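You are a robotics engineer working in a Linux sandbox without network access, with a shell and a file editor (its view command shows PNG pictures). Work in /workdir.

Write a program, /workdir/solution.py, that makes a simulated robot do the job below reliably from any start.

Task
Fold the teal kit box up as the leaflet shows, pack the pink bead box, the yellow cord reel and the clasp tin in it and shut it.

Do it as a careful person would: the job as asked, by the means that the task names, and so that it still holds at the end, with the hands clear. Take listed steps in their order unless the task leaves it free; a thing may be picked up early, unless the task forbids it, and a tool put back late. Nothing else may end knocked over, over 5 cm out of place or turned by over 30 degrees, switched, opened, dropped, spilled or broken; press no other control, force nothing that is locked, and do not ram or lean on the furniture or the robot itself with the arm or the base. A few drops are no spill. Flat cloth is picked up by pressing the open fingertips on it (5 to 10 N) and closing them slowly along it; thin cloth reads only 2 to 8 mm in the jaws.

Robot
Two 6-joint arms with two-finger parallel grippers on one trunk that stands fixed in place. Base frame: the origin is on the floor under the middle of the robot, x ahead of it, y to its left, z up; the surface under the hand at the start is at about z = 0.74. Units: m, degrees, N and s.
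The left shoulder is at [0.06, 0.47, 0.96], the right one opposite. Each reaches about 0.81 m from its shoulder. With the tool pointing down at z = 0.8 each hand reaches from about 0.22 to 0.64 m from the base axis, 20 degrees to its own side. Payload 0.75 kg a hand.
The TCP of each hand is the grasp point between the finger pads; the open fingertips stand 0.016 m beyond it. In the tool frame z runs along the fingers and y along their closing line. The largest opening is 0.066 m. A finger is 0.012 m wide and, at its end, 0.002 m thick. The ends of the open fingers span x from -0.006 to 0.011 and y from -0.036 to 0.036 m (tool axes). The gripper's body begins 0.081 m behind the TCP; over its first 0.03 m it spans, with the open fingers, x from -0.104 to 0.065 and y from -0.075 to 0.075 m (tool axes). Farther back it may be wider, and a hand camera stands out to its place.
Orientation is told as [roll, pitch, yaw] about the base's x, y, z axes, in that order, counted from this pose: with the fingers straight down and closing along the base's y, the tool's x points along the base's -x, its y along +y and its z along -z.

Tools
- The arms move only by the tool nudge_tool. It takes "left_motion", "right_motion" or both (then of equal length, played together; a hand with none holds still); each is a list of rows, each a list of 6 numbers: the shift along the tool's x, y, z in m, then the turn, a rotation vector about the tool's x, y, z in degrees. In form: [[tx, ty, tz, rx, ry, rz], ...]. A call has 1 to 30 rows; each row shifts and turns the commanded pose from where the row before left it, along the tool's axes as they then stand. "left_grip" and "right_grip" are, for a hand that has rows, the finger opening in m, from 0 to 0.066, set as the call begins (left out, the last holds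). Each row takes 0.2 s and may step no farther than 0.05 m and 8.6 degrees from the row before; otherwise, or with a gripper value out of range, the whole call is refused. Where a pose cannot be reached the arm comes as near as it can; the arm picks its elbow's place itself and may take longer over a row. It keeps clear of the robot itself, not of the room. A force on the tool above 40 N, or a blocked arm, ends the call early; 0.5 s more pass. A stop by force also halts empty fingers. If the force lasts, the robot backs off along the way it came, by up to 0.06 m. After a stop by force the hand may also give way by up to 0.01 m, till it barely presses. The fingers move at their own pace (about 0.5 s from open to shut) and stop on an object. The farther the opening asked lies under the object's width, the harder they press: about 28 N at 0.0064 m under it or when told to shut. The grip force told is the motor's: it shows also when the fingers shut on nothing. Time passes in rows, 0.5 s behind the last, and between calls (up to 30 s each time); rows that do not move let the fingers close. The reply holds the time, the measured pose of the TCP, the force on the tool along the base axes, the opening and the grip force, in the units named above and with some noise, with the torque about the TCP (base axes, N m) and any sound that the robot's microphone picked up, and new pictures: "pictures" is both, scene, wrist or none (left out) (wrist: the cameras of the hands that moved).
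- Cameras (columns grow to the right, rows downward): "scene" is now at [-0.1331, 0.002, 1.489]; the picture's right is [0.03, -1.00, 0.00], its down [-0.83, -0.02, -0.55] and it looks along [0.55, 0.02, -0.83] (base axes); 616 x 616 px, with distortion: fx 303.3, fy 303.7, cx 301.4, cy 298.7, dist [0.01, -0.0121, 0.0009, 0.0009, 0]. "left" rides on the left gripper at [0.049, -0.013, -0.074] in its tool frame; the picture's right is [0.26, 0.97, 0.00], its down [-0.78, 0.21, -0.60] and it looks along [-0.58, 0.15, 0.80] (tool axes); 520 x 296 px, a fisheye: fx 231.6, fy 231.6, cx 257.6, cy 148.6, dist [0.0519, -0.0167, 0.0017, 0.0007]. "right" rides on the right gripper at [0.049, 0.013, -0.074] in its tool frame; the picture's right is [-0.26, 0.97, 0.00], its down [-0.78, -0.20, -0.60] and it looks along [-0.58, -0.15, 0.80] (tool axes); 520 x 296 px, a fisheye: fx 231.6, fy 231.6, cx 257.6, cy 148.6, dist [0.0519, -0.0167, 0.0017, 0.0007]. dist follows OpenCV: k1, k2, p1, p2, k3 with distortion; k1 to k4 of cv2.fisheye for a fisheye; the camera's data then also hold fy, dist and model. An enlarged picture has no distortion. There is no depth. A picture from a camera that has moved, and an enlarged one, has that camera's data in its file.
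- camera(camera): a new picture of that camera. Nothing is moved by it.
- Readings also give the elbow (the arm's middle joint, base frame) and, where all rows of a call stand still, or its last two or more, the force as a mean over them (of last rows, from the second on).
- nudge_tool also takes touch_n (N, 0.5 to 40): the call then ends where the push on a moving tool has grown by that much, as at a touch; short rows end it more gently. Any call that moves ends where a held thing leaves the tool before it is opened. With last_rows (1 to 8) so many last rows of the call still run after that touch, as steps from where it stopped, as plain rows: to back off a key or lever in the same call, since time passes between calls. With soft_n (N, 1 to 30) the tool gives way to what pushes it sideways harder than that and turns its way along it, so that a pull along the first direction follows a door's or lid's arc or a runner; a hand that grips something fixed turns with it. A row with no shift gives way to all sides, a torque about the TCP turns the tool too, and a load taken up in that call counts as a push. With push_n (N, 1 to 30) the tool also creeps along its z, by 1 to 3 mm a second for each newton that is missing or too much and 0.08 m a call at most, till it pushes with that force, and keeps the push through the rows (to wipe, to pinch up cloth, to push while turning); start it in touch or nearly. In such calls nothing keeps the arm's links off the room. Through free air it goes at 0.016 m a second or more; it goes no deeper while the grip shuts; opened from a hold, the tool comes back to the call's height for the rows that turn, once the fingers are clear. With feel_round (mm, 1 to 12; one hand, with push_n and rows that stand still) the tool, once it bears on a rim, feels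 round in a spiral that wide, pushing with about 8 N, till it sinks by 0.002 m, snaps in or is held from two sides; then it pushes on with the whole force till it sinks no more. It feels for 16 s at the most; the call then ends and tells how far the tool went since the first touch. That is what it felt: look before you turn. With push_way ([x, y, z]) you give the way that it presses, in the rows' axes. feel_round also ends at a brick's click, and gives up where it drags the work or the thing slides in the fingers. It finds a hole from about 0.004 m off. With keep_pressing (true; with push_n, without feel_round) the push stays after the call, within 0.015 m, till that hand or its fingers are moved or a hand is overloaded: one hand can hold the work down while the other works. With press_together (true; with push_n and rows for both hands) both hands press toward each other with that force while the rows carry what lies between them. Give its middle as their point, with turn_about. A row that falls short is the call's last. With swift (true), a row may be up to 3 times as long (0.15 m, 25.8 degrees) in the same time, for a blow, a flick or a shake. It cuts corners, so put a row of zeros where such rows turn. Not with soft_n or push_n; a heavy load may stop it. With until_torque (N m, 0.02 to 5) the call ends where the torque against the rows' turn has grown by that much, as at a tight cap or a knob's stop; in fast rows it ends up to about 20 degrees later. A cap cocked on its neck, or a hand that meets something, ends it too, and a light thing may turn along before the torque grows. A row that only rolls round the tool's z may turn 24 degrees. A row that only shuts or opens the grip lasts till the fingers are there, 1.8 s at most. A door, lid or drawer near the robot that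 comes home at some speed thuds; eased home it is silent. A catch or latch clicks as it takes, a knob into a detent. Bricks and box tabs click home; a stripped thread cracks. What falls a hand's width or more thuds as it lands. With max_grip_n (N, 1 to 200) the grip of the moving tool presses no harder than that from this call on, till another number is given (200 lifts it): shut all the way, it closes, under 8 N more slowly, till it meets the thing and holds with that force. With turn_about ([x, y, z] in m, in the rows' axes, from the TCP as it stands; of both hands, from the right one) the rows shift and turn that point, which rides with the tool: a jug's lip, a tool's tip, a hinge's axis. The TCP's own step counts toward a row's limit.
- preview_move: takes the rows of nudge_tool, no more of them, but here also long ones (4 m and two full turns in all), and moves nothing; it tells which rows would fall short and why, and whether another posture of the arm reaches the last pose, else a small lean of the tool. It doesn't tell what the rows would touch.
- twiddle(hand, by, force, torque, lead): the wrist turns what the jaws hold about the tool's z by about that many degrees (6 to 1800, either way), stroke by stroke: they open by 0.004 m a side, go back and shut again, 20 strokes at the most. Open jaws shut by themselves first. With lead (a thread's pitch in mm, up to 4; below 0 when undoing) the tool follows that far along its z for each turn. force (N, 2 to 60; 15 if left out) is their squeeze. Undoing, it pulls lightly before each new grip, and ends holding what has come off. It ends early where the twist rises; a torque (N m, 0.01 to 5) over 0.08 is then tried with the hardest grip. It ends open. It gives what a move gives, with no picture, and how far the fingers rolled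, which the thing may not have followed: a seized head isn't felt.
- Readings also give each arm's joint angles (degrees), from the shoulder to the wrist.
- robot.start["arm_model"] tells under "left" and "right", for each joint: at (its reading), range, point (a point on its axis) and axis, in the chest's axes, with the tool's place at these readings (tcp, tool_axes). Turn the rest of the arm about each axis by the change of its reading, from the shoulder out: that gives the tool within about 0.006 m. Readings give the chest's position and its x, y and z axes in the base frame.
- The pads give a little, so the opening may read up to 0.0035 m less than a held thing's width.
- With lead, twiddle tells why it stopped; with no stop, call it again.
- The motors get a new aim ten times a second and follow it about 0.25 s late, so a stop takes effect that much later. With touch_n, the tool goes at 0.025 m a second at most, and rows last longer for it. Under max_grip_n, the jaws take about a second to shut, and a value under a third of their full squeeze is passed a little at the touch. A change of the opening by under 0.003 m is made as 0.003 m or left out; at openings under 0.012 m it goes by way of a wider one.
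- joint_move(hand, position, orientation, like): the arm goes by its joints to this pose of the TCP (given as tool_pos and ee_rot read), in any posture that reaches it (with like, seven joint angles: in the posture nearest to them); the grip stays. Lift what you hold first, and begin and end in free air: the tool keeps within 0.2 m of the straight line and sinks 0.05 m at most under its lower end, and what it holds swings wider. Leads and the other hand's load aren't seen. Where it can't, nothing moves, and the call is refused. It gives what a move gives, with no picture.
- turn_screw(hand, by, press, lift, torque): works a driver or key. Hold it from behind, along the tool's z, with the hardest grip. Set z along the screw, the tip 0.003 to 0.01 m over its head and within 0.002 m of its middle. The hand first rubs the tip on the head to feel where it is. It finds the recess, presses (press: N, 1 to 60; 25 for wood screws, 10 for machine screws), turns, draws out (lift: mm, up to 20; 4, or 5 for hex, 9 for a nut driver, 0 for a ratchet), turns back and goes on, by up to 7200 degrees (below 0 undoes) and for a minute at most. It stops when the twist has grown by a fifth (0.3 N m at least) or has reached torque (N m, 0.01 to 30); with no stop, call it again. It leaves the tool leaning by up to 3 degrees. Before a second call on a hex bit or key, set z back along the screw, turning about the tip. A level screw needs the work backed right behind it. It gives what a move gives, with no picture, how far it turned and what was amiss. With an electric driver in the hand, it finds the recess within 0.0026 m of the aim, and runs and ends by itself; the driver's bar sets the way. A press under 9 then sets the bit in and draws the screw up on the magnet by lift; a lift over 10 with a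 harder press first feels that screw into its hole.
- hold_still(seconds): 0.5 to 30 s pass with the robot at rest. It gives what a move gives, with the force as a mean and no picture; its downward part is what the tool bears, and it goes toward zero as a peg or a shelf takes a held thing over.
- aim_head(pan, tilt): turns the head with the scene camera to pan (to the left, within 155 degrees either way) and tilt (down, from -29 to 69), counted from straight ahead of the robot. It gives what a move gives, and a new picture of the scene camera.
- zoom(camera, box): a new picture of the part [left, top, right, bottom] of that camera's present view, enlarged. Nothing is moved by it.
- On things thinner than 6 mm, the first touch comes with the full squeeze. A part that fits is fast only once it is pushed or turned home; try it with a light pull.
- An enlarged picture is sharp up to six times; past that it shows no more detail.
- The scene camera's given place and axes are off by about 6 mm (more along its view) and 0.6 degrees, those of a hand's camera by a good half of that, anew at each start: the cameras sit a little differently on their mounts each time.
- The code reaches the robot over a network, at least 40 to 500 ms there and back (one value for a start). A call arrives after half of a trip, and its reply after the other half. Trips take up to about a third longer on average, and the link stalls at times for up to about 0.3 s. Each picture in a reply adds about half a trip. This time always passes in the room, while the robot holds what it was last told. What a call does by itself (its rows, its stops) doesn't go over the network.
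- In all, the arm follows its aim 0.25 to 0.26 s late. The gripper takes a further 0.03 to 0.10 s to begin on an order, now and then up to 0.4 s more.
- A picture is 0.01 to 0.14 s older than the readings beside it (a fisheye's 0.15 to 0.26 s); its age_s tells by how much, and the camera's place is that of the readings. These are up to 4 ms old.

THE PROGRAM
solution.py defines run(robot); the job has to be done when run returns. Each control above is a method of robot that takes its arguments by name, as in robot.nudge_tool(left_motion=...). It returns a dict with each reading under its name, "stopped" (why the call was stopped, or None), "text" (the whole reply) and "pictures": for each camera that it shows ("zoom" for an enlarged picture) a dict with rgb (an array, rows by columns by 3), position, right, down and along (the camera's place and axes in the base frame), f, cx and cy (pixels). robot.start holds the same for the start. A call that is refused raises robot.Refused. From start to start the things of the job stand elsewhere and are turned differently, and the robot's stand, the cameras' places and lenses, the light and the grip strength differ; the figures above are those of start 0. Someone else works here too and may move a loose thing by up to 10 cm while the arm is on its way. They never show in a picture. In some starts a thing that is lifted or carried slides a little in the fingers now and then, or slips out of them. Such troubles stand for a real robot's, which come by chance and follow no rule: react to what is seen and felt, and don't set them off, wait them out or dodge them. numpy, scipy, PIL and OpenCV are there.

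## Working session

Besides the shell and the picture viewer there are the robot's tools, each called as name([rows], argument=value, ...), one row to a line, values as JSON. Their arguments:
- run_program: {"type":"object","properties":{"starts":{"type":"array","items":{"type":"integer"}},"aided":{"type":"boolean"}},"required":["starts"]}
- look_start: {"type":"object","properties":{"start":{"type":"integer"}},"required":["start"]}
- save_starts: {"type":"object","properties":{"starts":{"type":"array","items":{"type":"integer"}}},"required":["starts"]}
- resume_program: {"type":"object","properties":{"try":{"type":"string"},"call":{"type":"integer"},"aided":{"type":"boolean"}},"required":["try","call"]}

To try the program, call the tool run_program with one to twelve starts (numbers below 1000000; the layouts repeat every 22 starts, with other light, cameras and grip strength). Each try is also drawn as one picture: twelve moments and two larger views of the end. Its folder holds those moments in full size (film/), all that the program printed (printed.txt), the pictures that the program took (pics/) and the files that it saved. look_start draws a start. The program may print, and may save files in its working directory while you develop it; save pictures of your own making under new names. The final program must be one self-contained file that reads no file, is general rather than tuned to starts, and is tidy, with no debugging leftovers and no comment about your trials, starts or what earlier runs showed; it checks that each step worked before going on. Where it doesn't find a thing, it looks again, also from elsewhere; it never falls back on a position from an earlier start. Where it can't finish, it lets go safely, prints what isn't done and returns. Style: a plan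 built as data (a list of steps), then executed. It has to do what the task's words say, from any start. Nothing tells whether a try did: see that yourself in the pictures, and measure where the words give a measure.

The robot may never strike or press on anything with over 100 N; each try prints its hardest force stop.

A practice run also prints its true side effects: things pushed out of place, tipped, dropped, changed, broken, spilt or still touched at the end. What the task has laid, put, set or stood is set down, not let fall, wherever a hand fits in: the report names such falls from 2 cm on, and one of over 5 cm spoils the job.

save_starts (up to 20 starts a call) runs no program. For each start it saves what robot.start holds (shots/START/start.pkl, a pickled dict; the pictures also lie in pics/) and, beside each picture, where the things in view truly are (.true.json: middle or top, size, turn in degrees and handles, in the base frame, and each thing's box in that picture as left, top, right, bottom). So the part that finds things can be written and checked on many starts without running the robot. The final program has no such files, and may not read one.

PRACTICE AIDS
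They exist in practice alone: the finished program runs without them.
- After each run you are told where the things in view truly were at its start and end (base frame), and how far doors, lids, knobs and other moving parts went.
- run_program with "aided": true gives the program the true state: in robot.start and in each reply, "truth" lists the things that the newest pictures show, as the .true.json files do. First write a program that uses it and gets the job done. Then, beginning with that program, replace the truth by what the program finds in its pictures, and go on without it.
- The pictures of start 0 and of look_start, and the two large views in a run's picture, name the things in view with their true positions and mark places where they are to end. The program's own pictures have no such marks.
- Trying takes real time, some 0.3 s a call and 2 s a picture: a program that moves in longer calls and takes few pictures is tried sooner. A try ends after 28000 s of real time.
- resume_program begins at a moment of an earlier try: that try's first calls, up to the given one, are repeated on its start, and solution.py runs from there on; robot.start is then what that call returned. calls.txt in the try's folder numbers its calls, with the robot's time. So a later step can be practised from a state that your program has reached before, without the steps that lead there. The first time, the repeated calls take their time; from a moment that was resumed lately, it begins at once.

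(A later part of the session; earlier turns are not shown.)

```bash
cd /workdir; cat dev3/p2_card.py; cat dev3/p3_sight.py
```

```text
THICK = 3.0
HALF, SIDE, WALL, TOP, INNER, LID, WING, FLAP = 86.6, 53.2, 52.9, 6.8, 57.7, 163.2, 44.4, 45.0


def both_halves(half):
    return half + [(-x, y) for x, y in half[::-1]]


# name: parent, a point of its crease, the way from there to its free edge, its outline in the flat blank.
# The box's X runs across it, away from the robot, and its Y toward the front wall.
PANELS = {
    "floor": (None, (0, 0), (0, 1), both_halves([(86.6, -86.6), (86.6, 86.6)])),
    "front wall": ("floor", (0, 86.6), (0, 1), both_halves([(87.3, 86.6), (87.3, 139.5)])),
    "wall top": ("front wall", (0, 139.5), (0, 1), both_halves([(84, 139.5), (84, 146.3)])),
    "inner wall": ("wall top", (0, 146.3), (0, 1),
                   both_halves([(84, 146.3), (81, 197.2), (63, 197.2), (61.5, 200.4), (32.5, 200.4), (31, 197.2)])),
    "back wall": ("floor", (0, -86.6), (0, -1), both_halves([(87.3, -86.6), (87.3, -139.8)])),
    "lid": ("back wall", (0, -139.8), (0, -1), both_halves([(82, -139.8), (82, -303)])),
    "flap": ("lid", (0, -303), (0, -1), both_halves([(77.5, -303), (65, -348)])),
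}
ENDS = {1: "far", -1: "near"}
for way, end in ENDS.items():
    for part, (parent, crease, outward, outline) in {
        "side": ("floor", (86.6, 0), (1, 0), [(86.6, -83.2), (139.8, -83.2), (139.8, 83.2), (86.6, 83.2)]),
        "front ear": (end + " side", (113, 83.2), (0, 1),
                      [(89.5, 83.2), (89.5, 142.7), (126.5, 142.7), (137.6, 123.5), (137.6, 83.2)]),
        "back ear": (end + " side", (113, -83.2), (0, -1),
                     [(89.5, -83.2), (89.5, -142.7), (126.5, -142.7), (137.6, -123.5), (137.6, -83.2)]),
        "wing": ("lid", (82, -236), (1, 0), [(82, -145.6), (89.5, -147.2), (96.5, -151.3), (108, -163.5),
                                             (116.5, -176.5), (126.4, -194), (126.4, -278), (82, -296.4)]),
    }.items():
        PANELS[f"{end} {part}"] = (parent, (way * crease[0], crease[1]), (way * outward[0], outward[1]),
                                    [(way * x, y) for x, y in outline])
NAMES = list(PANELS)
SLOTS = [[(way * 29.5, 78), (way * 66, 78), (way * 66, 82.6), (way * 29.5, 82.6)] for way in ENDS]


def carried(panel):
    """The numbers of a panel and of all that turn with it."""
    return [NAMES.index(panel)] + [index for name in NAMES if PANELS[name][0] == panel for index in carried(name)]


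class Blank:
    """The die-cut shape: which panel lies at a point of the flat blank, and points along its cut edges."""
    CORNER, CELL = np.array([-150.0, -360.0]), 0.25

    def __init__(self):
        self.chart = np.full((2300, 1200), -1, np.int16)
        outlines = [(index, index, np.array(panel[3])) for index, panel in enumerate(PANELS.values())]
        outlines += [(0, -1, np.array(slot)) for slot in SLOTS]
        for _, label, outline in outlines:
            cv2.fillPoly(self.chart, [np.int32((outline - self.CORNER) / self.CELL)], label)
        rows = []
        for index, _, outline in outlines:
            for a, b in zip(outline, np.roll(outline, -1, 0)):
                along, count = unit(b - a), int(np.linalg.norm(b - a) / 3.5)
                across = 0.6 * np.array([along[1], -along[0]])
                for point in a + np.outer((np.arange(count) + 0.5) / max(count, 1), b - a):
                    if sorted(self.panel_at(np.array([point + across, point - across]))) == [-1, index]:
                        rows += [[index, *point, z, *along, 0] for z in (0, THICK)]
        rows = np.array(rows)
        self.owner, self.points, self.along = rows[:, 0].astype(int), rows[:, 1:4], rows[:, 4:]

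    def panel_at(self, points):
        cell = np.clip((points[:, :2] - self.CORNER) / self.CELL, 0, [1199, 2299]).astype(int)
        return self.chart[cell[:, 1], cell[:, 0]]


class Box:
    """The box as it stands: x, y and turn of its floor, then the angle of every crease."""
    blank = Blank()

    def __init__(self, state):
        self.state = np.array(state, float)
        self.middle, self.turn = np.r_[self.state[:2], TABLE], self.state[2]
        self.axes = rz(self.turn) * [np.copysign(1, cos(self.turn)), 1, 1]
        turns, shifts = [self.axes], [self.middle]
        for name in NAMES[1:]:
            parent, crease, outward, _ = PANELS[name]
            index, pivot = NAMES.index(parent), np.array([*crease, THICK / 2])
            fold = rx(outward[1] * self[name]) if outward[1] else ry(-outward[0] * self[name])
            shifts.append(shifts[index] + turns[index] @ (pivot - fold @ pivot))
            turns.append(turns[index] @ fold)
        self.turns, self.shifts = np.array(turns), np.array(shifts)

    def __getitem__(self, name):
        return self.state[2 + NAMES.index(name)]

    def folded(self, angles):
        state = self.state.copy()
        for name, angle in angles.items():
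            state[2 + NAMES.index(name)] = angle
        return Box(state)

    def placed(self, x, y, turn):
        return Box(np.r_[x, y, turn, self.state[3:]])

    def at(self, x, y, z):
        return self.middle + self.axes @ [x, y, z]

    def way(self, x, y, z=0.0):
        return self.axes @ unit([x, y, z])

    def local(self, points):
        return (points - self.middle) @ self.axes

    def carry(self, owner, points):
        """Where points of the flat blank now are."""
        return np.einsum("nij,nj->ni", self.turns[owner], points) + self.shifts[owner]

    def outlines(self):
        return [np.insert(np.array(panel[3]), 2, THICK / 2, 1) @ turn.T + shift
                for panel, turn, shift in zip(PANELS.values(), self.turns, self.shifts)]

    def cast(self, eye, rays):
        """For each ray: how far it goes to the card, and whether it meets a teal face there."""
        reach, teal = np.full(len(rays), np.inf), np.zeros(len(rays), bool)
        for index, (turn, shift) in enumerate(zip(self.turns, self.shifts)):
            origin, way = (eye - shift) @ turn, rays @ turn
            rate = np.where(abs(way[:, 2]) < 1e-3, 1e-3, way[:, 2])
            depths = np.sort([-origin[2] / rate, (THICK - origin[2]) / rate], 0)
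            entry, leave = (self.blank.panel_at(origin + way * depth[:, None]) for depth in depths)
            depth = np.where(entry == index, depths[0], depths.mean(0))
            hit = ((entry == index) | (leave == index)) & (depth > 0) & (depth < reach)
            reach[hit], teal[hit] = depth[hit], entry[hit] >= 0
        return reach, teal

    def borders(self, view, pose, panels=None):
        """The points of cut edges where a view should show teal end, and the way out of the teal in its pixels."""
        blank = self.blank
        chosen = np.arange(len(blank.owner)) if panels is None else np.flatnonzero(np.isin(blank.owner, panels))
        points = self.carry(blank.owner[chosen], blank.points[chosen])
        shown = view.holds(view.pixels(points, pose))
        chosen, points = chosen[shown], points[shown]
        rays = points - pose[0]
        depth = np.linalg.norm(rays, axis=1)
        across = np.cross(rays, self.carry(blank.owner[chosen], blank.points[chosen] + blank.along[chosen]) - points)
        steep = np.linalg.norm(across, axis=1) / depth
        across *= (1.1 / view.focal[0] / np.maximum(steep, 1e-3))[:, None]
        reach, teal = (a.reshape(2, -1) for a in self.cast(pose[0], np.r_[rays + across, rays - across] / np.r_[depth, depth][:, None]))
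        good = (teal[0] != teal[1]) & (reach.min(0) > depth - 8) & (steep > 0.3)
        out = view.pixels(points + across * np.where(teal[0], -1, 1)[:, None], pose) - view.pixels(points, pose)
        along = view.pixels(self.carry(blank.owner[chosen], blank.points[chosen] + blank.along[chosen]), pose)
        normal = (along - view.pixels(points, pose)) @ [[0, 1], [-1, 0]]
        normal *= (np.sign((normal * out).sum(1)) / np.maximum(np.linalg.norm(normal, axis=1), 1e-6))[:, None]
        return chosen[good], normal[good]

    def pixels(self, view, pose, chosen):
        return view.pixels(self.carry(self.blank.owner[chosen], self.blank.points[chosen]), pose)
CELL = 2.0
GROUND = np.stack(np.meshgrid(np.arange(100, 900, CELL), np.arange(-760, 760, CELL), [0.0], indexing="ij"), -1)[:, :, 0]
ITEMS = {"pink bead box": (70.0, 48.0, 20.0), "yellow cord reel": (50.0, 50.0, 19.0), "clasp tin": (46.0, 46.0, 18.0)}


class View:
    """A picture and the pose of its camera."""

    def __init__(self, picture):
        self.rgb = cv2.GaussianBlur(np.asarray(picture["rgb"], np.float32), (0, 0), 0.6)
        axes = np.column_stack([picture[key] for key in ("right", "down", "along")])
        self.pose = 1000 * np.array(picture["position"]), Rotation.from_matrix(axes).as_matrix()
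        self.focal = np.array([picture["f"], picture.get("fy", picture["f"])])
        self.centre = np.array([picture["cx"], picture["cy"]])
        self.fisheye = picture["dist"] if picture.get("model") == "fisheye" else None
        self.teal = np.maximum(self.rgb[..., 1] - 1.15 * self.rgb[..., 0], -5)

    def pixels(self, points, pose=None):
        eye, axes = pose or self.pose
        seen = (points - eye) @ axes
        if self.fisheye is None:
            return self.centre + self.focal * seen[..., :2] / np.maximum(seen[..., 2:], 1)
        off = np.maximum(np.hypot(seen[..., 0], seen[..., 1]), 1e-6)
        angle = np.minimum(np.arctan2(off, seen[..., 2]), 1.5)
        angle = angle * np.polyval(np.r_[self.fisheye[::-1], 1], angle**2)
        return self.centre + self.focal * seen[..., :2] * (angle / off)[..., None]

    def holds(self, pixels):
        return ((pixels > 3) & (pixels < np.array(self.teal.shape[::-1]) - 4)).all(-1)

    @staticmethod
    def sample(image, pixels):
        return cv2.remap(image, np.float32(pixels), None, cv2.INTER_LINEAR, borderMode=cv2.BORDER_REPLICATE)

    def drops(self, pixels, normals, reach):
        """How steeply the teal fades at steps of half a pixel along each normal."""
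        steps = np.arange(-reach - 1, reach + 1.1, 0.5)
        profile = self.sample(self.teal, pixels[:, None] + steps[:, None] * normals[:, None])
        return steps[2:-2], (profile[:, :-4] - profile[:, 4:]) / (np.maximum(profile[:, :-4], 0) + 12)

    def edges(self, pixels, normals, reach):
        """The nearest place along each normal where teal ends, and whether there is one."""
        steps, drop = self.drops(pixels, normals, reach)
        rows = np.arange(len(pixels))
        best = np.argmax(np.minimum(drop, 0.45) * (1 - 0.4 * abs(steps) / reach), 1)
        near = np.clip(best[:, None] + np.arange(-5, 6), 0, len(steps) - 1)
        profile = self.sample(self.teal, pixels[:, None] + steps[near][..., None] * normals[:, None])
        fall = np.maximum(-np.diff(profile), 0) ** 3 + 1e-9
        offset = (fall * (steps[near][:, 1:] - 0.25)).sum(1) / fall.sum(1)
        return pixels + offset[:, None] * normals, (drop[rows, best] > 0.28) & (profile.max(1) > 14)

    def from_above(self, height):
        """The picture laid on the ground grid, as masks of what it shows there."""
        pixels = self.pixels(GROUND + (TABLE + height) * UP)
        red, green, blue = np.moveaxis(self.sample(self.rgb, pixels) * self.holds(pixels)[..., None], -1, 0) + 1
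        tint, warmth, teal = np.sqrt(red * blue) / green, red / blue, (red < 0.64 * np.minimum(green, blue * 1.1)) & (green > 20)
        greenish = (abs(tint - 0.86) < 0.07) & (abs(warmth - 1.03) < 0.2) & (green > 70)
        if greenish.sum() < 200:
            raise Trouble("the table is not in view")
        tint, warmth = tint / np.median(tint[greenish]), warmth / np.median(warmth[greenish])
        lit = green > 0.42 * np.median(green[greenish])
        yellow = lit & (warmth > 1.5) & (tint < 1)
        return {"teal": teal, "table": lit & (abs(tint - 1) < 0.06) & (abs(warmth - 1) < 0.3), "yellow": yellow,
                "other": lit & (tint > 1.075) | yellow, "pink": lit & (tint > 1.25)}


def align(views, setting, start, spread, reaches, panels=None):
    """Tunes the numbers from which `setting` makes a box and the views' poses, till its cut edges lie on theirs.

    Returns the numbers, their uncertainty, and the share of each view's expected edges that fit."""
    numbers, blank = np.array(start, float), Box.blank
    for reach in reaches:
        box, poses = setting(numbers)
        matches, expected = [], []
        for view, pose in zip(views, poses):
            chosen, normals = box.borders(view, pose, panels)
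            expected.append(max(len(chosen), 1))
            found, good = view.edges(box.pixels(view, pose, chosen), normals, reach) if len(chosen) else (normals, [])
            matches.append((chosen[good], normals[good], found[good]))

        def misses(values):
            moved, places = setting(values)
            points = moved.carry(blank.owner, blank.points)
            return np.concatenate([((view.pixels(points[chosen], place) - found) * normals).sum(1)
                                   for view, place, (chosen, normals, found) in zip(views, places, matches)])

        miss = misses(numbers)
        slopes = np.column_stack([(misses(numbers + step) - miss) / 0.02 for step in 0.02 * np.eye(len(numbers))])
        change = np.zeros(len(numbers))
        for scale in np.geomspace(reach, max(0.2 * reach, 0.7), 5):
            weights = 0.2 / (1 + ((miss + slopes @ change) / scale) ** 2) ** 2
            firmness = slopes.T @ (slopes * weights[:, None]) + np.diag(1 / spread**2)
            change = -np.linalg.solve(firmness, slopes.T @ (weights * miss) + (numbers - start) / spread**2)
        numbers += change
    fits = np.split(abs(miss + slopes @ change) < 1.3, np.cumsum([len(match[0]) for match in matches])[:-1])
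    return numbers, np.sqrt(np.diag(np.linalg.inv(firmness))), np.array([fit.sum() for fit in fits]) / expected


def agreement(box, views, panels):
    """How well these panels' edges lie on edges in the views."""
    total = 0.0
    for view in views:
        chosen, normals = box.borders(view, view.pose, panels)
        if len(chosen):
            total += (np.clip(view.drops(box.pixels(view, view.pose, chosen), normals, 2)[1].max(1), 0, 0.5) - 0.12).sum()
    return total


def shadow(box, eye):
    """The cells of the ground grid that the box covers, seen from `eye`."""
    mask = np.zeros(GROUND.shape[:2], np.uint8)
    for outline in box.outlines():
        spots = eye + (outline - eye) * (TABLE - eye[2]) / (outline[:, 2:] - eye[2])
        cv2.fillPoly(mask, [np.int32(np.round((spots - GROUND[0, 0])[:, 1::-1] / CELL))], 1)
    return mask


def largest(mask):
    _, labels, stats, _ = cv2.connectedComponentsWithStats(np.uint8(mask))
    return labels == 1 + np.argmax(np.r_[stats[1:, cv2.CC_STAT_AREA], 0])


def locate(box, view, turns):
    """The box, folded as it is, where its outline best covers the teal in the view."""
    ground = view.from_above(0)
    votes = np.float32(ground["teal"]) - ground["table"] - ground["other"]
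    best = 0.0, None
    for turn in turns:
        mask = shadow(box.placed(500, 0, turn), view.pose[0])
        score = fftconvolve(votes, mask[::-1, ::-1], "same")
        peak = np.unravel_index(np.argmax(score), score.shape)
        if score[peak] / mask.sum() > best[0]:
            best = score[peak] / mask.sum(), box.placed(*(GROUND[peak][:2] - CELL), turn)
    if best[0] < 0.35:
        raise Trouble("the box is not in view")
    return best[1]


def find_items(view):
    """The middle and the turn of each thing to pack that the view shows standing free on the table."""
    ground, found = view.from_above(9.5), {}
    blobs = cv2.morphologyEx(np.uint8(ground["other"]), cv2.MORPH_CLOSE, np.ones((3, 3)))
    blobs = cv2.morphologyEx(ndimage.binary_fill_holes(blobs).astype(np.uint8), cv2.MORPH_OPEN, np.ones((4, 4)))
    for contour in cv2.findContours(blobs, cv2.RETR_EXTERNAL, cv2.CHAIN_APPROX_SIMPLE)[0]:
        hull = cv2.convexHull(contour)
        if not 1100 < cv2.contourArea(hull) * CELL**2 < 6000:
            continue
        inside = cv2.fillPoly(np.zeros_like(blobs), [hull], 1)
        ring = cv2.dilate(inside, np.ones((11, 11))) > cv2.dilate(inside, np.ones((5, 5)))
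        free, inside = (ground["table"] | ground["teal"])[ring].mean(), inside > 0
        name = ("yellow cord reel" if ground["yellow"][inside].mean() > 0.2 else
                "pink bead box" if ground["pink"][inside].mean() > 0.08 else "clasp tin")
        length, width, _ = ITEMS[name]
        _, sizes, turn = cv2.minAreaRect(np.float32(GROUND[inside][:, :2]))
        score = free - max(abs(max(sizes) - length - 8), abs(min(sizes) - width - 4)) / 100
        if free > 0.6 and score > max(0.5, found.get(name, (0,))[0]):
            found[name] = score, GROUND[inside].mean(0) + TABLE * UP, turn + 90 * (sizes[0] < sizes[1])
    return {name: entry[1:] for name, entry in found.items()}


def table_bounds(view):
    """The table's near edge straight ahead, the leaflet's foot beyond it, and the foot's two ends."""
    ground = view.from_above(0)
    free = largest(cv2.morphologyEx(np.uint8(ground["table"] | ground["teal"]), cv2.MORPH_CLOSE, np.ones((3, 3))))
    x, y = GROUND[:, 0, 0], GROUND[0, :, 1]
    near = np.percentile(x[free[:, abs(y) < 220].argmax(0)], 75)
    leaflet = largest(ground["other"] & ((x > near + 200) & (x < near + 440))[:, None] & (abs(y) < 420))
    if not leaflet.any():
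        return near, x[-1], (0, 0)
    foot = np.percentile(x[leaflet.argmax(0)][leaflet.any(0)], 20)
    return near, foot, y[leaflet[x < foot + 30].any(0)][[0, -1]]
```

```bash
cd /workdir; cat dev3/p4_eyes.py; cat dev2/prim.py
```

```text
def corrected(pose, change):
    return pose[0] + pose[1] @ change[:3], pose[1] @ turn_of(change[3:])


class Eyes:
    """The cameras and their calibration."""

    def __init__(self, rig):
        self.rig, self.robot = rig, rig.robot
        self.wide = View(self.robot.aim_head(pan=0, tilt=54)["pictures"]["scene"])
        self.head = np.zeros(6)
        self.lenses = {arm: View(self.robot.start["pictures"][arm.name]) for arm in rig.arms.values()}
        self.mounts = {arm: ((lens.pose[0] - arm.told[0]) @ arm.told[1], arm.told[1].T @ lens.pose[1])
                       for arm, lens in self.lenses.items()}

    def hand_camera(self, arm, q=None, cal=None):
        cal = arm.cal if cal is None else cal
        place, axes = arm.pose(q, cal)
        return corrected((place + axes @ self.mounts[arm][0], axes @ self.mounts[arm][1]), cal[6:12])

    def scene(self, points, margin=8):
        """An enlarged picture from the head that takes in these points."""
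        pixels, size = self.wide.pixels(np.array(points)), len(self.wide.teal)
        half = min(np.ptp(pixels, axis=0).max() / 2 + margin, size / 2)
        middle = np.clip((pixels.min(0) + pixels.max(0)) / 2, half, size - half)
        frame = [int(v) for v in np.r_[middle - half, middle + half]]
        view = View(self.robot.zoom(camera="scene", box=frame)["pictures"]["zoom"])
        view.pose = corrected(view.pose, self.head)
        return view

    def table(self):
        return self.scene([[x, y, TABLE] for x in (260, 760) for y in (-600, 600)], 0)

    def wrist(self, arm):
        view = View(self.robot.camera(camera=arm.name)["pictures"][arm.name])
        view.pose = self.hand_camera(arm)
        return view

    def calibrate(self, box, scene, shots):
        """Finds the errors of the arms and cameras from pictures (arm, joints, view) of the flat blank."""
        arms = list(self.rig.arms.values())

        def setting(numbers):
            cals = dict(zip(arms, numbers[9:].reshape(2, -1)))
            poses = [self.hand_camera(arm, q, cals[arm]) for arm, q, _ in shots]
            return box.placed(*numbers[:3]), [corrected(scene.pose, numbers[3:9])] + poses

        per_arm = np.repeat([1.0, 2.5, 2.5, 0.3, 4.0, 0.4], 3)
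        spread = np.r_[20, 20, 2, 6, 6, 10, 0.6, 0.6, 0.6, per_arm, per_arm]
        start = np.r_[box.state[:3], np.zeros(42)]
        numbers, _, fits = align([scene] + [shot[2] for shot in shots], setting, start, spread, (40, 25, 14, 7, 4, 2.5))
        self.head = numbers[3:9]
        for arm, cal in zip(arms, numbers[9:].reshape(2, -1)):
            arm.cal = cal
        return box.placed(*numbers[:3]), fits


    def find_box(self, box, view, turns):
        """Searches a view of the whole table for the box, then measures its place in a closer one."""
        rough = locate(box, view, turns)
        view = self.scene(np.vstack(rough.outlines()))
        numbers = align([view], lambda place: (rough.placed(*place), [view.pose]), rough.state[:3],
                        np.array([20, 20, 5.0]), (20, 10, 5, 3))[0]
        return rough.placed(*numbers), view

    def track(self, box, moved, arm=None):
        """Measures the box anew. `moved` gives, for the panels that were worked on, the range their angle may be in."""
        views = [self.scene(np.vstack(box.outlines()), 12)] + ([self.wrist(arm)] if arm else [])
        poses = [view.pose for view in views]
        still = [index for index, name in enumerate(NAMES) if not any(index in carried(panel) for panel in moved)]
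        place = align(views, lambda place: (box.placed(*place), poses), box.state[:3], np.array([15, 15, 3.0]),
                      (24, 12, 5), still)[0]
        box = box.placed(*place)
        for panel, (low, high) in moved.items():
            own = [index for index in carried(panel) if not any(index in carried(other) for other in moved
                                                                if NAMES.index(other) > NAMES.index(panel))]
            box = max((box.folded({panel: angle}) for angle in np.arange(low, high + 1, 3.0)),
                      key=lambda trial: agreement(trial, views, own))
        count = len(box.state)

        def setting(numbers):
            return Box(numbers[:count]), poses[:1] + [corrected(pose, numbers[count:]) for pose in poses[1:]]

        spread = np.r_[5, 5, 2, [4.0 if name in moved else 1.0 for name in NAMES[1:]], 0.6, 0.6, 0.6, 0.15, 0.15, 0.15]
        numbers, _, fits = align(views, setting, np.r_[box.state, np.zeros(6)], spread, (5, 3, 2))
        if fits.max() < 0.2:
            raise Trouble("the box is not where it was")
        return Box(numbers[:count])
from dbg import *
SAFE=125
def comfort(arm,poses):
    try: Q=np.array([arm.solve(p) for p in poses])
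    except Trouble: return 1e6
    return abs(Q[:,5]).max()+5*max(0,25-Q[:,4].min())+300*(abs(np.diff(Q[:,5])).max(initial=0)>150)
def rise(g,a,z=SAFE,**k):
    p,R=a.pose(a.goal); low=min(a.tip(-33)[2],a.tip(33)[2])-TABLE
    if low<z-5:
        for back in(0,15,30,60):
            try: return g.move(a,[(p+(z-low)*UP+back*unit(np.r_[(a.shoulder-p)[:2],0]),R)],step=25,rest=0,**k)
            except Trouble as e:
                if 'reach' not in str(e): raise
def approach(g,a,pose,grip,**k):
    rise(g,a); low=(pose[0]+pose[1]@[TIP_X,0,TIP_Z])[2]-TABLE
    for back in(0,15,30,60):
        top=(pose[0]+max(0,SAFE-low)*UP+back*unit(np.r_[(a.shoulder-pose[0])[:2],0]),pose[1])
        try: a.solve(top); break
        except Trouble: pass
    g.travel(a,top); g.settle(a,pose,grip=grip,**k)
def park(g,a):
    rise(g,a); g.travel(a,(np.array([300,-330*a.sign,930.]),DOWN_POSE))
class Plane:
    """tool poses across a crease: s outward from the hinge, z up; lean towards the parent; w opening"""
    def __init__(s,g,a,H,u,leans=(0,20,45)):
        s.g,s.a,s.H,s.u=g,a,H,u; c={}
        for s.sg in(1,-1): c[s.sg]=comfort(a,[s.pose(0,0,l,60) for l in leans])
        s.sg=min(c,key=c.get)
    def pose(s,x,z,lean,w): return tip_pose(s.H+s.u*x+UP*z,tool_axes(s.u*sin(lean)-UP*cos(lean),-s.sg*s.u),s.sg*w/2)
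    def go(s,*pts,**k): s.g.move(s.a,[s.pose(*p) for p in pts],**k)
    def show(s,tag):
        a=s.a; w=a.opening; f=lambda p:np.array([(p-s.H)@s.u,p[2]-s.H[2]]); R=a.pose()[1]; v=np.cross(UP,s.u)
        log(f"{tag:8s} {s.g.n()} f1={f(a.tip(s.sg*w/2))} f2={f(a.tip(-s.sg*w/2))} v={(a.tip()-s.H)@v:.1f} a={atan(R[:,2]@s.u,-R[2,2]):.1f} w={w:.1f} F={np.array([a.force@s.u,a.force@v,a.force[2]])}",angles(s.g.reply))
def reach_axes(a,P,tilt=.25,y=None):
    d=unit(np.r_[(P-a.shoulder)[:2],0]); z=d*tilt-UP
    if y is None: return tool_axes(z,np.cross(UP,d))
    return min((tool_axes(z,y*s) for s in(1,-1)),key=lambda R:comfort(a,[tip_pose(P,R)]))
def hold(g,B,a,Y,tilt=25,F=18,w=66,away=False):
    P=B.at(0,Y,3); sy=np.sign(Y); z=B.way(0,-sy*sin(tilt),-cos(tilt)); Rs=[tool_axes(z,B.way(s,0)) for s in(1,-1)]
    R=min(Rs,key=lambda R:(R[:,0]@B.way(0,sy))*(1 if away else -1))
    approach(g,a,tip_pose(P+10*UP,R),w,max_grip_n=200); g.move(a,[tip_pose(P,R)],step=4,rest=0); g.move(a,[tip_pose(P,R)],force=-F*UP); log('hold',g.n(),a.tip()-P,a.force,a.q)
def drag(g,B,a,X,Y,goal,F=14):
    P=B.at(X,Y,3); R=reach_axes(a,P,.2); approach(g,a,tip_pose(P+10*UP,R),66); g.move(a,[tip_pose(P,R)],step=3,rest=0); g.move(a,[tip_pose(P,R)],force=-F*UP); log('press',a.force)
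    T=rz(goal[2]-B.yaw); P=np.r_[goal[:2],TABLE]+rz(goal[2])@[X,Y,3]; R=T@R
    g.move(a,[tip_pose(P,R)],step=6,turn=2,force=-F*UP,rest=2); log('drag',a.force,a.tip()-P); rise(g,a); B.update()
def ear(g,B,a,sx,sy,side=73,tilt=30,r=38,depth=14,wend=15):
    log('--- ear',sx,sy); z=B.way(0,-sy*sin(tilt),-cos(tilt)); zt=51*sin(side)+1.5-depth; x0=86.6+(zt-1.5)*cos(side)/sin(side)
    def pose(sg,u,v,zz,w,yaw=0): return tip_pose(B.at(sx*(x0-u),sy*(83.2+v),zz),rz(-sx*sy*yaw)@tool_axes(z,B.way(-sx*sg,0)),sg*w/2)
    sg=min((1,-1),key=lambda sg:comfort(a,[pose(sg,0,r,zt,66),pose(sg,r,-r,zt,66)])); P=lambda *k:pose(sg,*k)
    def arc(t): k=np.interp(t,[0,60,90,120],[9,9,7,5]); return P(r*sin(t)-k*cos(t),r*cos(t)+k*sin(t),zt,54)
    def show(tag):
        p=B.of(a.tip(sg*a.opening/2)); log(tag,g.n(),'u,v,z',np.array([x0-sx*p[0],sy*p[1]-83.2,p[2]]),round(a.opening,1),a.force,angles(g.reply))
    dx=(zt-14)*cos(side)/sin(side)
    def low(t): k=np.interp(t,[0,50,90],[1,6,7]); q=np.interp(t,[0,90],[47,38]); y=np.interp(t,[30,90],[0,20]); return P(q*sin(t)-k*cos(t)+30*cos(y)+dx,q*cos(t)+k*sin(t)+30*sin(y),14,30,y)
    approach(g,a,P(14,47,14,30),30)
    g.move(a,[low(t) for t in (0,20,40,60,80,100)],step=9,pictures='wrist',rest=0); show('t95')
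    g.move(a,[P(50,11,zt-12,30,14),P(40,8,zt,30)],step=9,rest=0)
    g.move(a,[arc(t) for t in (90,90,105,120)],step=8,grip=54,pictures='wrist',rest=0); show('t120')
    for w in(40,26,wend):
        g.move(a,[P(w-1.5,-np.sqrt(max(r*r-(w-3)**2,400)),zt,w)],grip=w,step=6,pictures='wrist' if w==wend else 'none',max_grip_n=200)
    show('w%d'%w)
    for w,v in((28,-27),(41,-14),(54,4)): g.move(a,[P(w-1.5,v,zt,w)],grip=w,step=8,rest=0)
    g.move(a,[P(46,8,zt,54),P(46,8,100,54)],pictures='wrist'); show('up')

def link(fw,wt,iw,rho,off=1.5):
    d=lambda t:np.array([cos(t),sin(t)])
    return np.array([0,1.5])+52.9*d(fw)+6.8*d(fw+wt)+rho*d(fw+wt+iw)+off*d(fw+wt+iw-90)
def brace(g,B,a,sx,side,Y=-42,tilt=25,z=36,F=14):
    d=B.way(0,sin(tilt),-cos(tilt)); R=min((tool_axes(d,B.way(s,0)) for s in(1,-1)),key=lambda R:-(R[:,0]@B.way(0,1)))
    x=86.6+z*cos(side)/sin(side); P=lambda x,z:tip_pose(B.at(sx*x,Y,z),R)
    approach(g,a,P(x,z),30,max_grip_n=200); g.move(a,[P(x,z)]*3,grip=0,pictures='wrist'); log('grip',a.opening,a.force,angles(g.reply))
    g.move(a,[P(x,z)],force=-F*UP,rest=0); g.move(a,[P(83.6,z)],step=4,force=-F*UP,pictures='wrist'); log('brace',g.n(),B.of(a.tip()),a.force,a.q,angles(g.reply))
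def front1(g,B,a,X=0):
    G=Plane(g,a,B.at(X,86.6,0),B.way(0,1),leans=(0,-20,-38)); log('--- front1',G.sg); k=dict(pictures='wrist')
    approach(g,a,G.pose(122,14,-38,0),0); G.go((120,4,-38,0),step=4); G.show('down')
    P=[(*link(*p),-38,0) for p in((12,8,14,45),(22,13,24,43),(36,16,28,43),(50,19,31,43),(64,21,33,43),(77,23,35,43),(89,25,37,43))]
    G.go((107,5,-38,0),*P,step=9,**k); G.show('89')
    G.go(*[(*link(*p),-38,0) for p in((76,20,32,43),(62,15,25,43),(48,10,18,43),(36,4,10,43))],step=12,**k); G.show('back')
    return G
def front2(g,B,a,X=0):
    G=Plane(g,a,B.at(X,86.6,0),B.way(0,1),leans=(0,-20,-38)); log('--- front2',G.sg); k=dict(pictures='wrist')
    fw,wt,iw=[B.ang[n] for n in('fw','wt','iw')]
    g.settle(a,G.pose(*link(fw,wt,iw,11,22),-38,30),grip=30)
    G.go(*[(*link(*p),-38,30) for p in((fw,wt,iw,11),(60,13,18,11),(75,15,19,11),(91,22,24,11))],step=7,**k); G.show('91')
    for p in((91,45,28,11),(91,70,30,12),(91,88,34,14)):
        psi=sum(p[:3]); G.go((*link(*p),-38,30),step=3,force=8*(G.u*cos(psi+90)+UP*sin(psi+90)),**k); G.show('wt%d'%p[1])
    return G
def front3(g,B,a,X=0):
    G=Plane(g,a,B.at(X,86.6,0),B.way(0,1),leans=(0,-20,-38)); log('--- front3',G.sg); k=dict(pictures='wrist')
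    for p,l,s2 in(((90,80,48,24),22,8),((90,84,52,34),6,4),((90,88,54,42),-10,5)):
        b=link(*p); w=(s2-b[0])/cos(l)
        G.go((*b,-l,w),grip=w,step=4,turn=4,max_grip_n=200,**k); G.show('psi%d'%(p[1]+p[2]))
    for w in(30,23,17,11):
        G.go((4-w*cos(10),18-w*sin(10),10,w),grip=w,step=3,**k); G.show('w%d'%w)
    x,z=4-w*cos(10),18-w*sin(10)
    G.go(*[(x,z,10,w)]*3,grip=0,**k); G.show('shut')
    G.go(*[(x-2,z,-3,w)]*3,grip=0,turn=3,**k); G.show('unlean')
    G.go(*[(x-2,z-4,-3,w)]*3,force=-20*UP,grip=0,max_grip_n=10,**k); G.show('push')
    G.go(*[(x-7,z,0,w+10)]*2,grip=w+10,**k); G.show('open')
    G.go((-36,14,0,66),(-36,100,0,66),grip=66,pictures='both'); G.show('up')

def angle_of(g,key): return sum(t['now'] for t in g.reply.get('truth',[]) if 'now' in t and ''.join(w[0] for w in t['name'].split()[3:]) in key.split('+'))
def shift(g,B):
    d=[1000*np.array(t.get('pivot',t['centre']))-B.at(*PIV[t['name'][12:]],0) for t in g.reply.get('truth',[]) if t['name'].startswith('teal') and t['name'][12:] in PIV]
    return (np.mean(d,0)@B.R)[:2] if d else None
def bend(g,B,a,X,Y,u,L,key,th0,lean,S=7,F=19,first=False,rate=3.5,target=167,verbose=False,home=None,tilt=-2):
    G=Plane(g,a,B.at(X,Y,0),B.way(*u)); d0=max(0,L*sin(th0)-3); x1=np.clip(L*cos(th0)+1.5*sin(th0)+5-66,-L,-4); l0=tilt*(th0<4)
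    d1=min(d0,L+x1*sin(lean)-2.5)
    def width(l):
        d=d0+(d1-d0)*l/lean; ex=x1*cos(l)+1.5*sin(l); ez=-x1*sin(l)+1.5*cos(l)+d
        return np.sqrt(max(L*L-ez*ez,0))-ex-.12*d
    if th0<31: legs=[([(l0,w) for w in np.linspace(66,width(0)-2,4)]+[(k,width(k)-2) for k in np.linspace(l0,lean,int((lean-l0)/rate)+1)[1:]],5 if th0<18 else 7,S)]
    else:
        legs=[([(k,width(k)) for k in np.linspace(lean*p,lean*q,5)[1:]],2,10) for p,q in((0,.4),(.4,.75),(.75,1))]
        wt=-x1*cos(lean)+1
        if th0>58: e=180-target; wt=(1.5-1.5*cos(e)-x1*sin(e))/sin(lean+e)-3*(target>170)
        if th0>30:
            W=np.linspace(width(lean),wt,int((width(lean)-wt)/11)+2)
            for w0,w1 in zip(W,W[1:]): legs.append(([(lean,w) for w in np.linspace(w0,w1,3)[1:]],1,12 if th0<58 else 30))
    top=max(32,L*sin(th0)+20)
    if first: approach(g,a,G.pose(x1,12,l0,66),66)
    else: g.travel(a,G.pose(x1,top,l0,66)); g.settle(a,G.pose(x1,10,l0,66),grip=66)
    G.go((x1,3,l0,66),step=3,rest=0); G.go((x1,3,l0,66),force=-F*UP,rest=0)
    if home is not None and not l0:
        d=np.r_[home-B.c[:2],0]; n=np.linalg.norm(d)
        if n>6: d*=min(1,20/n); G.H=G.H+d; B.c=B.c+d; G.go((x1,3,l0,66),force=-F*UP,step=6,rest=0)
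    def leg(pts,grip,F,**k):
        G.go(*[(x1,3,*p) for p in pts],force=-F*UP,grip=grip,pictures='wrist',rest=0,push_n=F,push_way=(G.pose(0,0,pts[len(pts)//2][0],0)[1].T@-UP).tolist(),**k)
        if verbose: log(f'      lean {pts[-1][0]:.0f} w={a.opening:.1f} ({pts[-1][1]:.1f}) th={angle_of(g,key):.0f} f1={(a.tip(G.sg*a.opening/2)-G.H)@G.u:.1f} N={a.force[2]:.0f} S={g.reply[a.name+"_finger_force"]:.0f}',shift(g,B))
    for pts,squeeze,S in legs:
        leg(pts,pts[-1][1]-squeeze,F,max_grip_n=S)
        if a.opening>pts[-1][1]+6: break
    w=a.opening; out=f'{key:5s} {g.n()} th0={th0:.0f} x1={x1:.0f} lean {lean}: th={angle_of(g,key):.0f} w={w:.1f} (plan {pts[-1][1]:.1f}) f1={(a.tip(G.sg*w/2)-G.H)@G.u:.1f} N={a.force[2]:.0f} S={g.reply[a.name+"_finger_force"]:.0f} '
    verbose=False
    sh=lambda: '%.0f/%.0f '%(a.force[2],(shift(g,B)@u if shift(g,B) is not None else np.nan))
    out+=sh(); light=-(F+13-max(13,a.force[2]))*UP; w=min(66,w+4); G.go((x1,3,lean,w),force=light,grip=w,rest=0,pictures='wrist'); out+=sh()
    for k in np.linspace(w,66,int((64-w)/9+1)+1)[1:]:
        light=light+UP*np.clip(a.force[2]-11,-3,8)*.6
        G.go((x1,3,lean,k),grip=k,force=light,rest=0,pictures='wrist'); out+=sh()
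    G.go((x1,12,lean,66),(x1,max(25,L*sin(min(90,th0+30))+15),lean,66),grip=66,rest=0,pictures='wrist'); out+=sh()
    log(out+f'rest={angle_of(g,key):.0f}'); return G
def crease(g,B,a,X,Y,u,L,key,upto=77,**k):
    for i in range(8):
        th=sum(B.ang.get(n,0) for n in key.split('+'))
        if th>=upto: break
        bend(g,B,a,X,Y,u,L,key,th,(30 if '+' in key else 23) if th<2.5 else 42 if th<58 else 38,first=i==0,S=7,rate=3.5 if th<18 else 4.7,F=19 if th<31 else 17,**k); B.update(quiet=True); log('      box',g.n(),B.c[:2],round(B.yaw,1))
def guard(f):
    def run(robot):
        try: f(robot)
        except Exception as e:
            import traceback; log('FAIL',[(f.name,f.lineno) for f in traceback.extract_tb(e.__traceback__)],repr(e)[:150])
    return run
def lidpt(bw,ld,r,off=1.5):
    """point on the lid's outer face: s outward from the back hinge, z"""
    d=lambda t:np.array([cos(t),sin(t)])
    return np.array([0,1.5])+53.2*d(bw)+r*d(bw+ld)+off*d(bw+ld-90)
def under(g,B,a,bw,ld,l=-48):
    G=Plane(g,a,B.at(0,-86.6,0),B.way(0,-1),leans=(0,-20,-48)); log('--- lid',G.sg); k=dict(pictures='wrist')
    approach(g,a,G.pose(*lidpt(bw,ld,188,22),l,0),0,max_grip_n=200); G.go((*lidpt(bw,ld,152,22),l,0),**k); G.show('under')
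    G.go(*[(*lidpt(t-8,8,np.interp(t,[20,70,102],[151,146,122])),l,0) for t in np.linspace(bw+ld+6,100,9)],step=15,**k); G.show('100')
    return G
def lid1(g,B,a,bw,ld,l=-48):
    G=under(g,B,a,bw,ld); k=dict(pictures='wrist')
    G.go(*[(*lidpt(t,0,np.interp(t,[20,70,102],[151,146,122])),l,0) for t in(85,75,65,55,45,35,22)],step=20,**k); G.show('22')
    G.go((*lidpt(22,0,190),l,0),step=20,**k); G.show('out')
def lid2(g,B,a,bw,ld,l=-48):
    G=under(g,B,a,bw,ld); k=dict(pictures='wrist')
    for b,t in((89,30),(88,50),(86,66),(85,76),(86,82),(88,87),(90,91)):
        G.go((*lidpt(b,t,120),np.interp(t,[20,70],[l,-35]),0),step=8,force=-UP*(2 if t<90 else 12)*(t>60),**k); G.show('ld%d'%t)
    G.go((*lidpt(90,90,120,60),-35,0),step=8,**k); G.show('up')
def prop(g,B,a,F=14):
    G=Plane(g,a,B.at(0,86.6,0),B.way(0,1),leans=(0,-20,-30)); approach(g,a,G.pose(-2,68,-30,0),0); G.go((-2,56,-30,0),step=4,rest=0); G.go((-2,56,-30,0),force=-F*UP); G.show('prop')
def lid0(g,B,a,sx=-1,r=64,top=52):
    G=Plane(g,a,B.at(sx*82,-86.6,0),B.way(0,-1)); log('--- lid0'); k=dict(pictures='wrist')
    def P(bw,ld,l,up=0):
        s,z=lidpt(bw,ld,r,-26); return tip_pose(G.H+B.way(sx,0)*26*cos(B.ang.get("rlw",90))+G.u*s+UP*(z+up),tool_axes(G.u*sin(l)-UP*cos(l),B.way(sg,0)))
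    c={}
    for sg in(1,-1): c[sg]=comfort(a,[P(0,0,0),P(40,10,10)])
    sg=min(c,key=c.get); log(c)
    def show(t): log(t,g.n(),B.of(a.tip()),round(a.opening,1),a.force,angles(g.reply))
    approach(g,a,P(0,0,-10),26); g.move(a,[P(0,0,-10)]*4,grip=0,max_grip_n=10,**k); show('grip')
    for t in(10,30,top):
        g.move(a,[P(.9*u,.1*u,-10+u*.4) for u in np.linspace(t-10,t,3)[1:]],step=8,**k); show('t%d'%t)
    g.move(a,[P(.9*u,.1*u,-10+u*.4) for u in(40,30,22)],step=10,**k); show('back')
    g.move(a,[P(20,2,-1)]*3,grip=26,**k); show('open')
    g.move(a,[P(20,2,-1,50)],**k); show('up')
def flappt(ld,f,r,off=1.5):
    """point on the flap's outer face (Y,z) with the back wall upright"""
    d=lambda t:np.array([cos(t),sin(t)]); p=90-ld
    return np.array([-86.6,54.7])+163.2*d(p)+r*d(p-f)+off*d(p-f+90)
def tuck(g,B,a,b,G,f0,r=65):
    k=dict(pictures='both'); T=Plane(g,b,B.at(0,0,0),B.way(0,1),leans=(0,-20,-45)); l=-45
    p,R=b.pose(b.goal); g.move(b,[(p+B.way(0,1)*50+UP*10,R)],rest=0)
    G.go((*lidpt(90,66,r),-35,0),step=8,force=-2*UP,**k); G.show('ld66')
    T.go((*flappt(66,f0,30,20),l,0),**k); T.show('ready')
    for f in np.linspace(f0,106,3): T.go((*flappt(66,f,31,3),l,0),step=5,**k); T.show('f%d'%f); log('   ',shift(g,B))
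    for t,q in((71,31),(75,27),(79,20)):
        G.go((*lidpt(90,t,r),-35,0),step=8,force=-2*UP,**k); T.go((*flappt(t,104,q,3),l,0),step=5,**k); T.show('ld%d'%t); log('   ',shift(g,B))
    T.go((100,72,l,0),(140,100,l,0),**k); T.show('away')
    for t,q,F in((84,r,4),(90,r,8),(92,r,15)):
        G.go((*lidpt(90,t,q),-35,0),step=4,force=-F*UP,**k); G.show('ld%d'%t)
    G.go((*lidpt(90,90,r,60),-35,0),step=8,**k); G.show('up')
```

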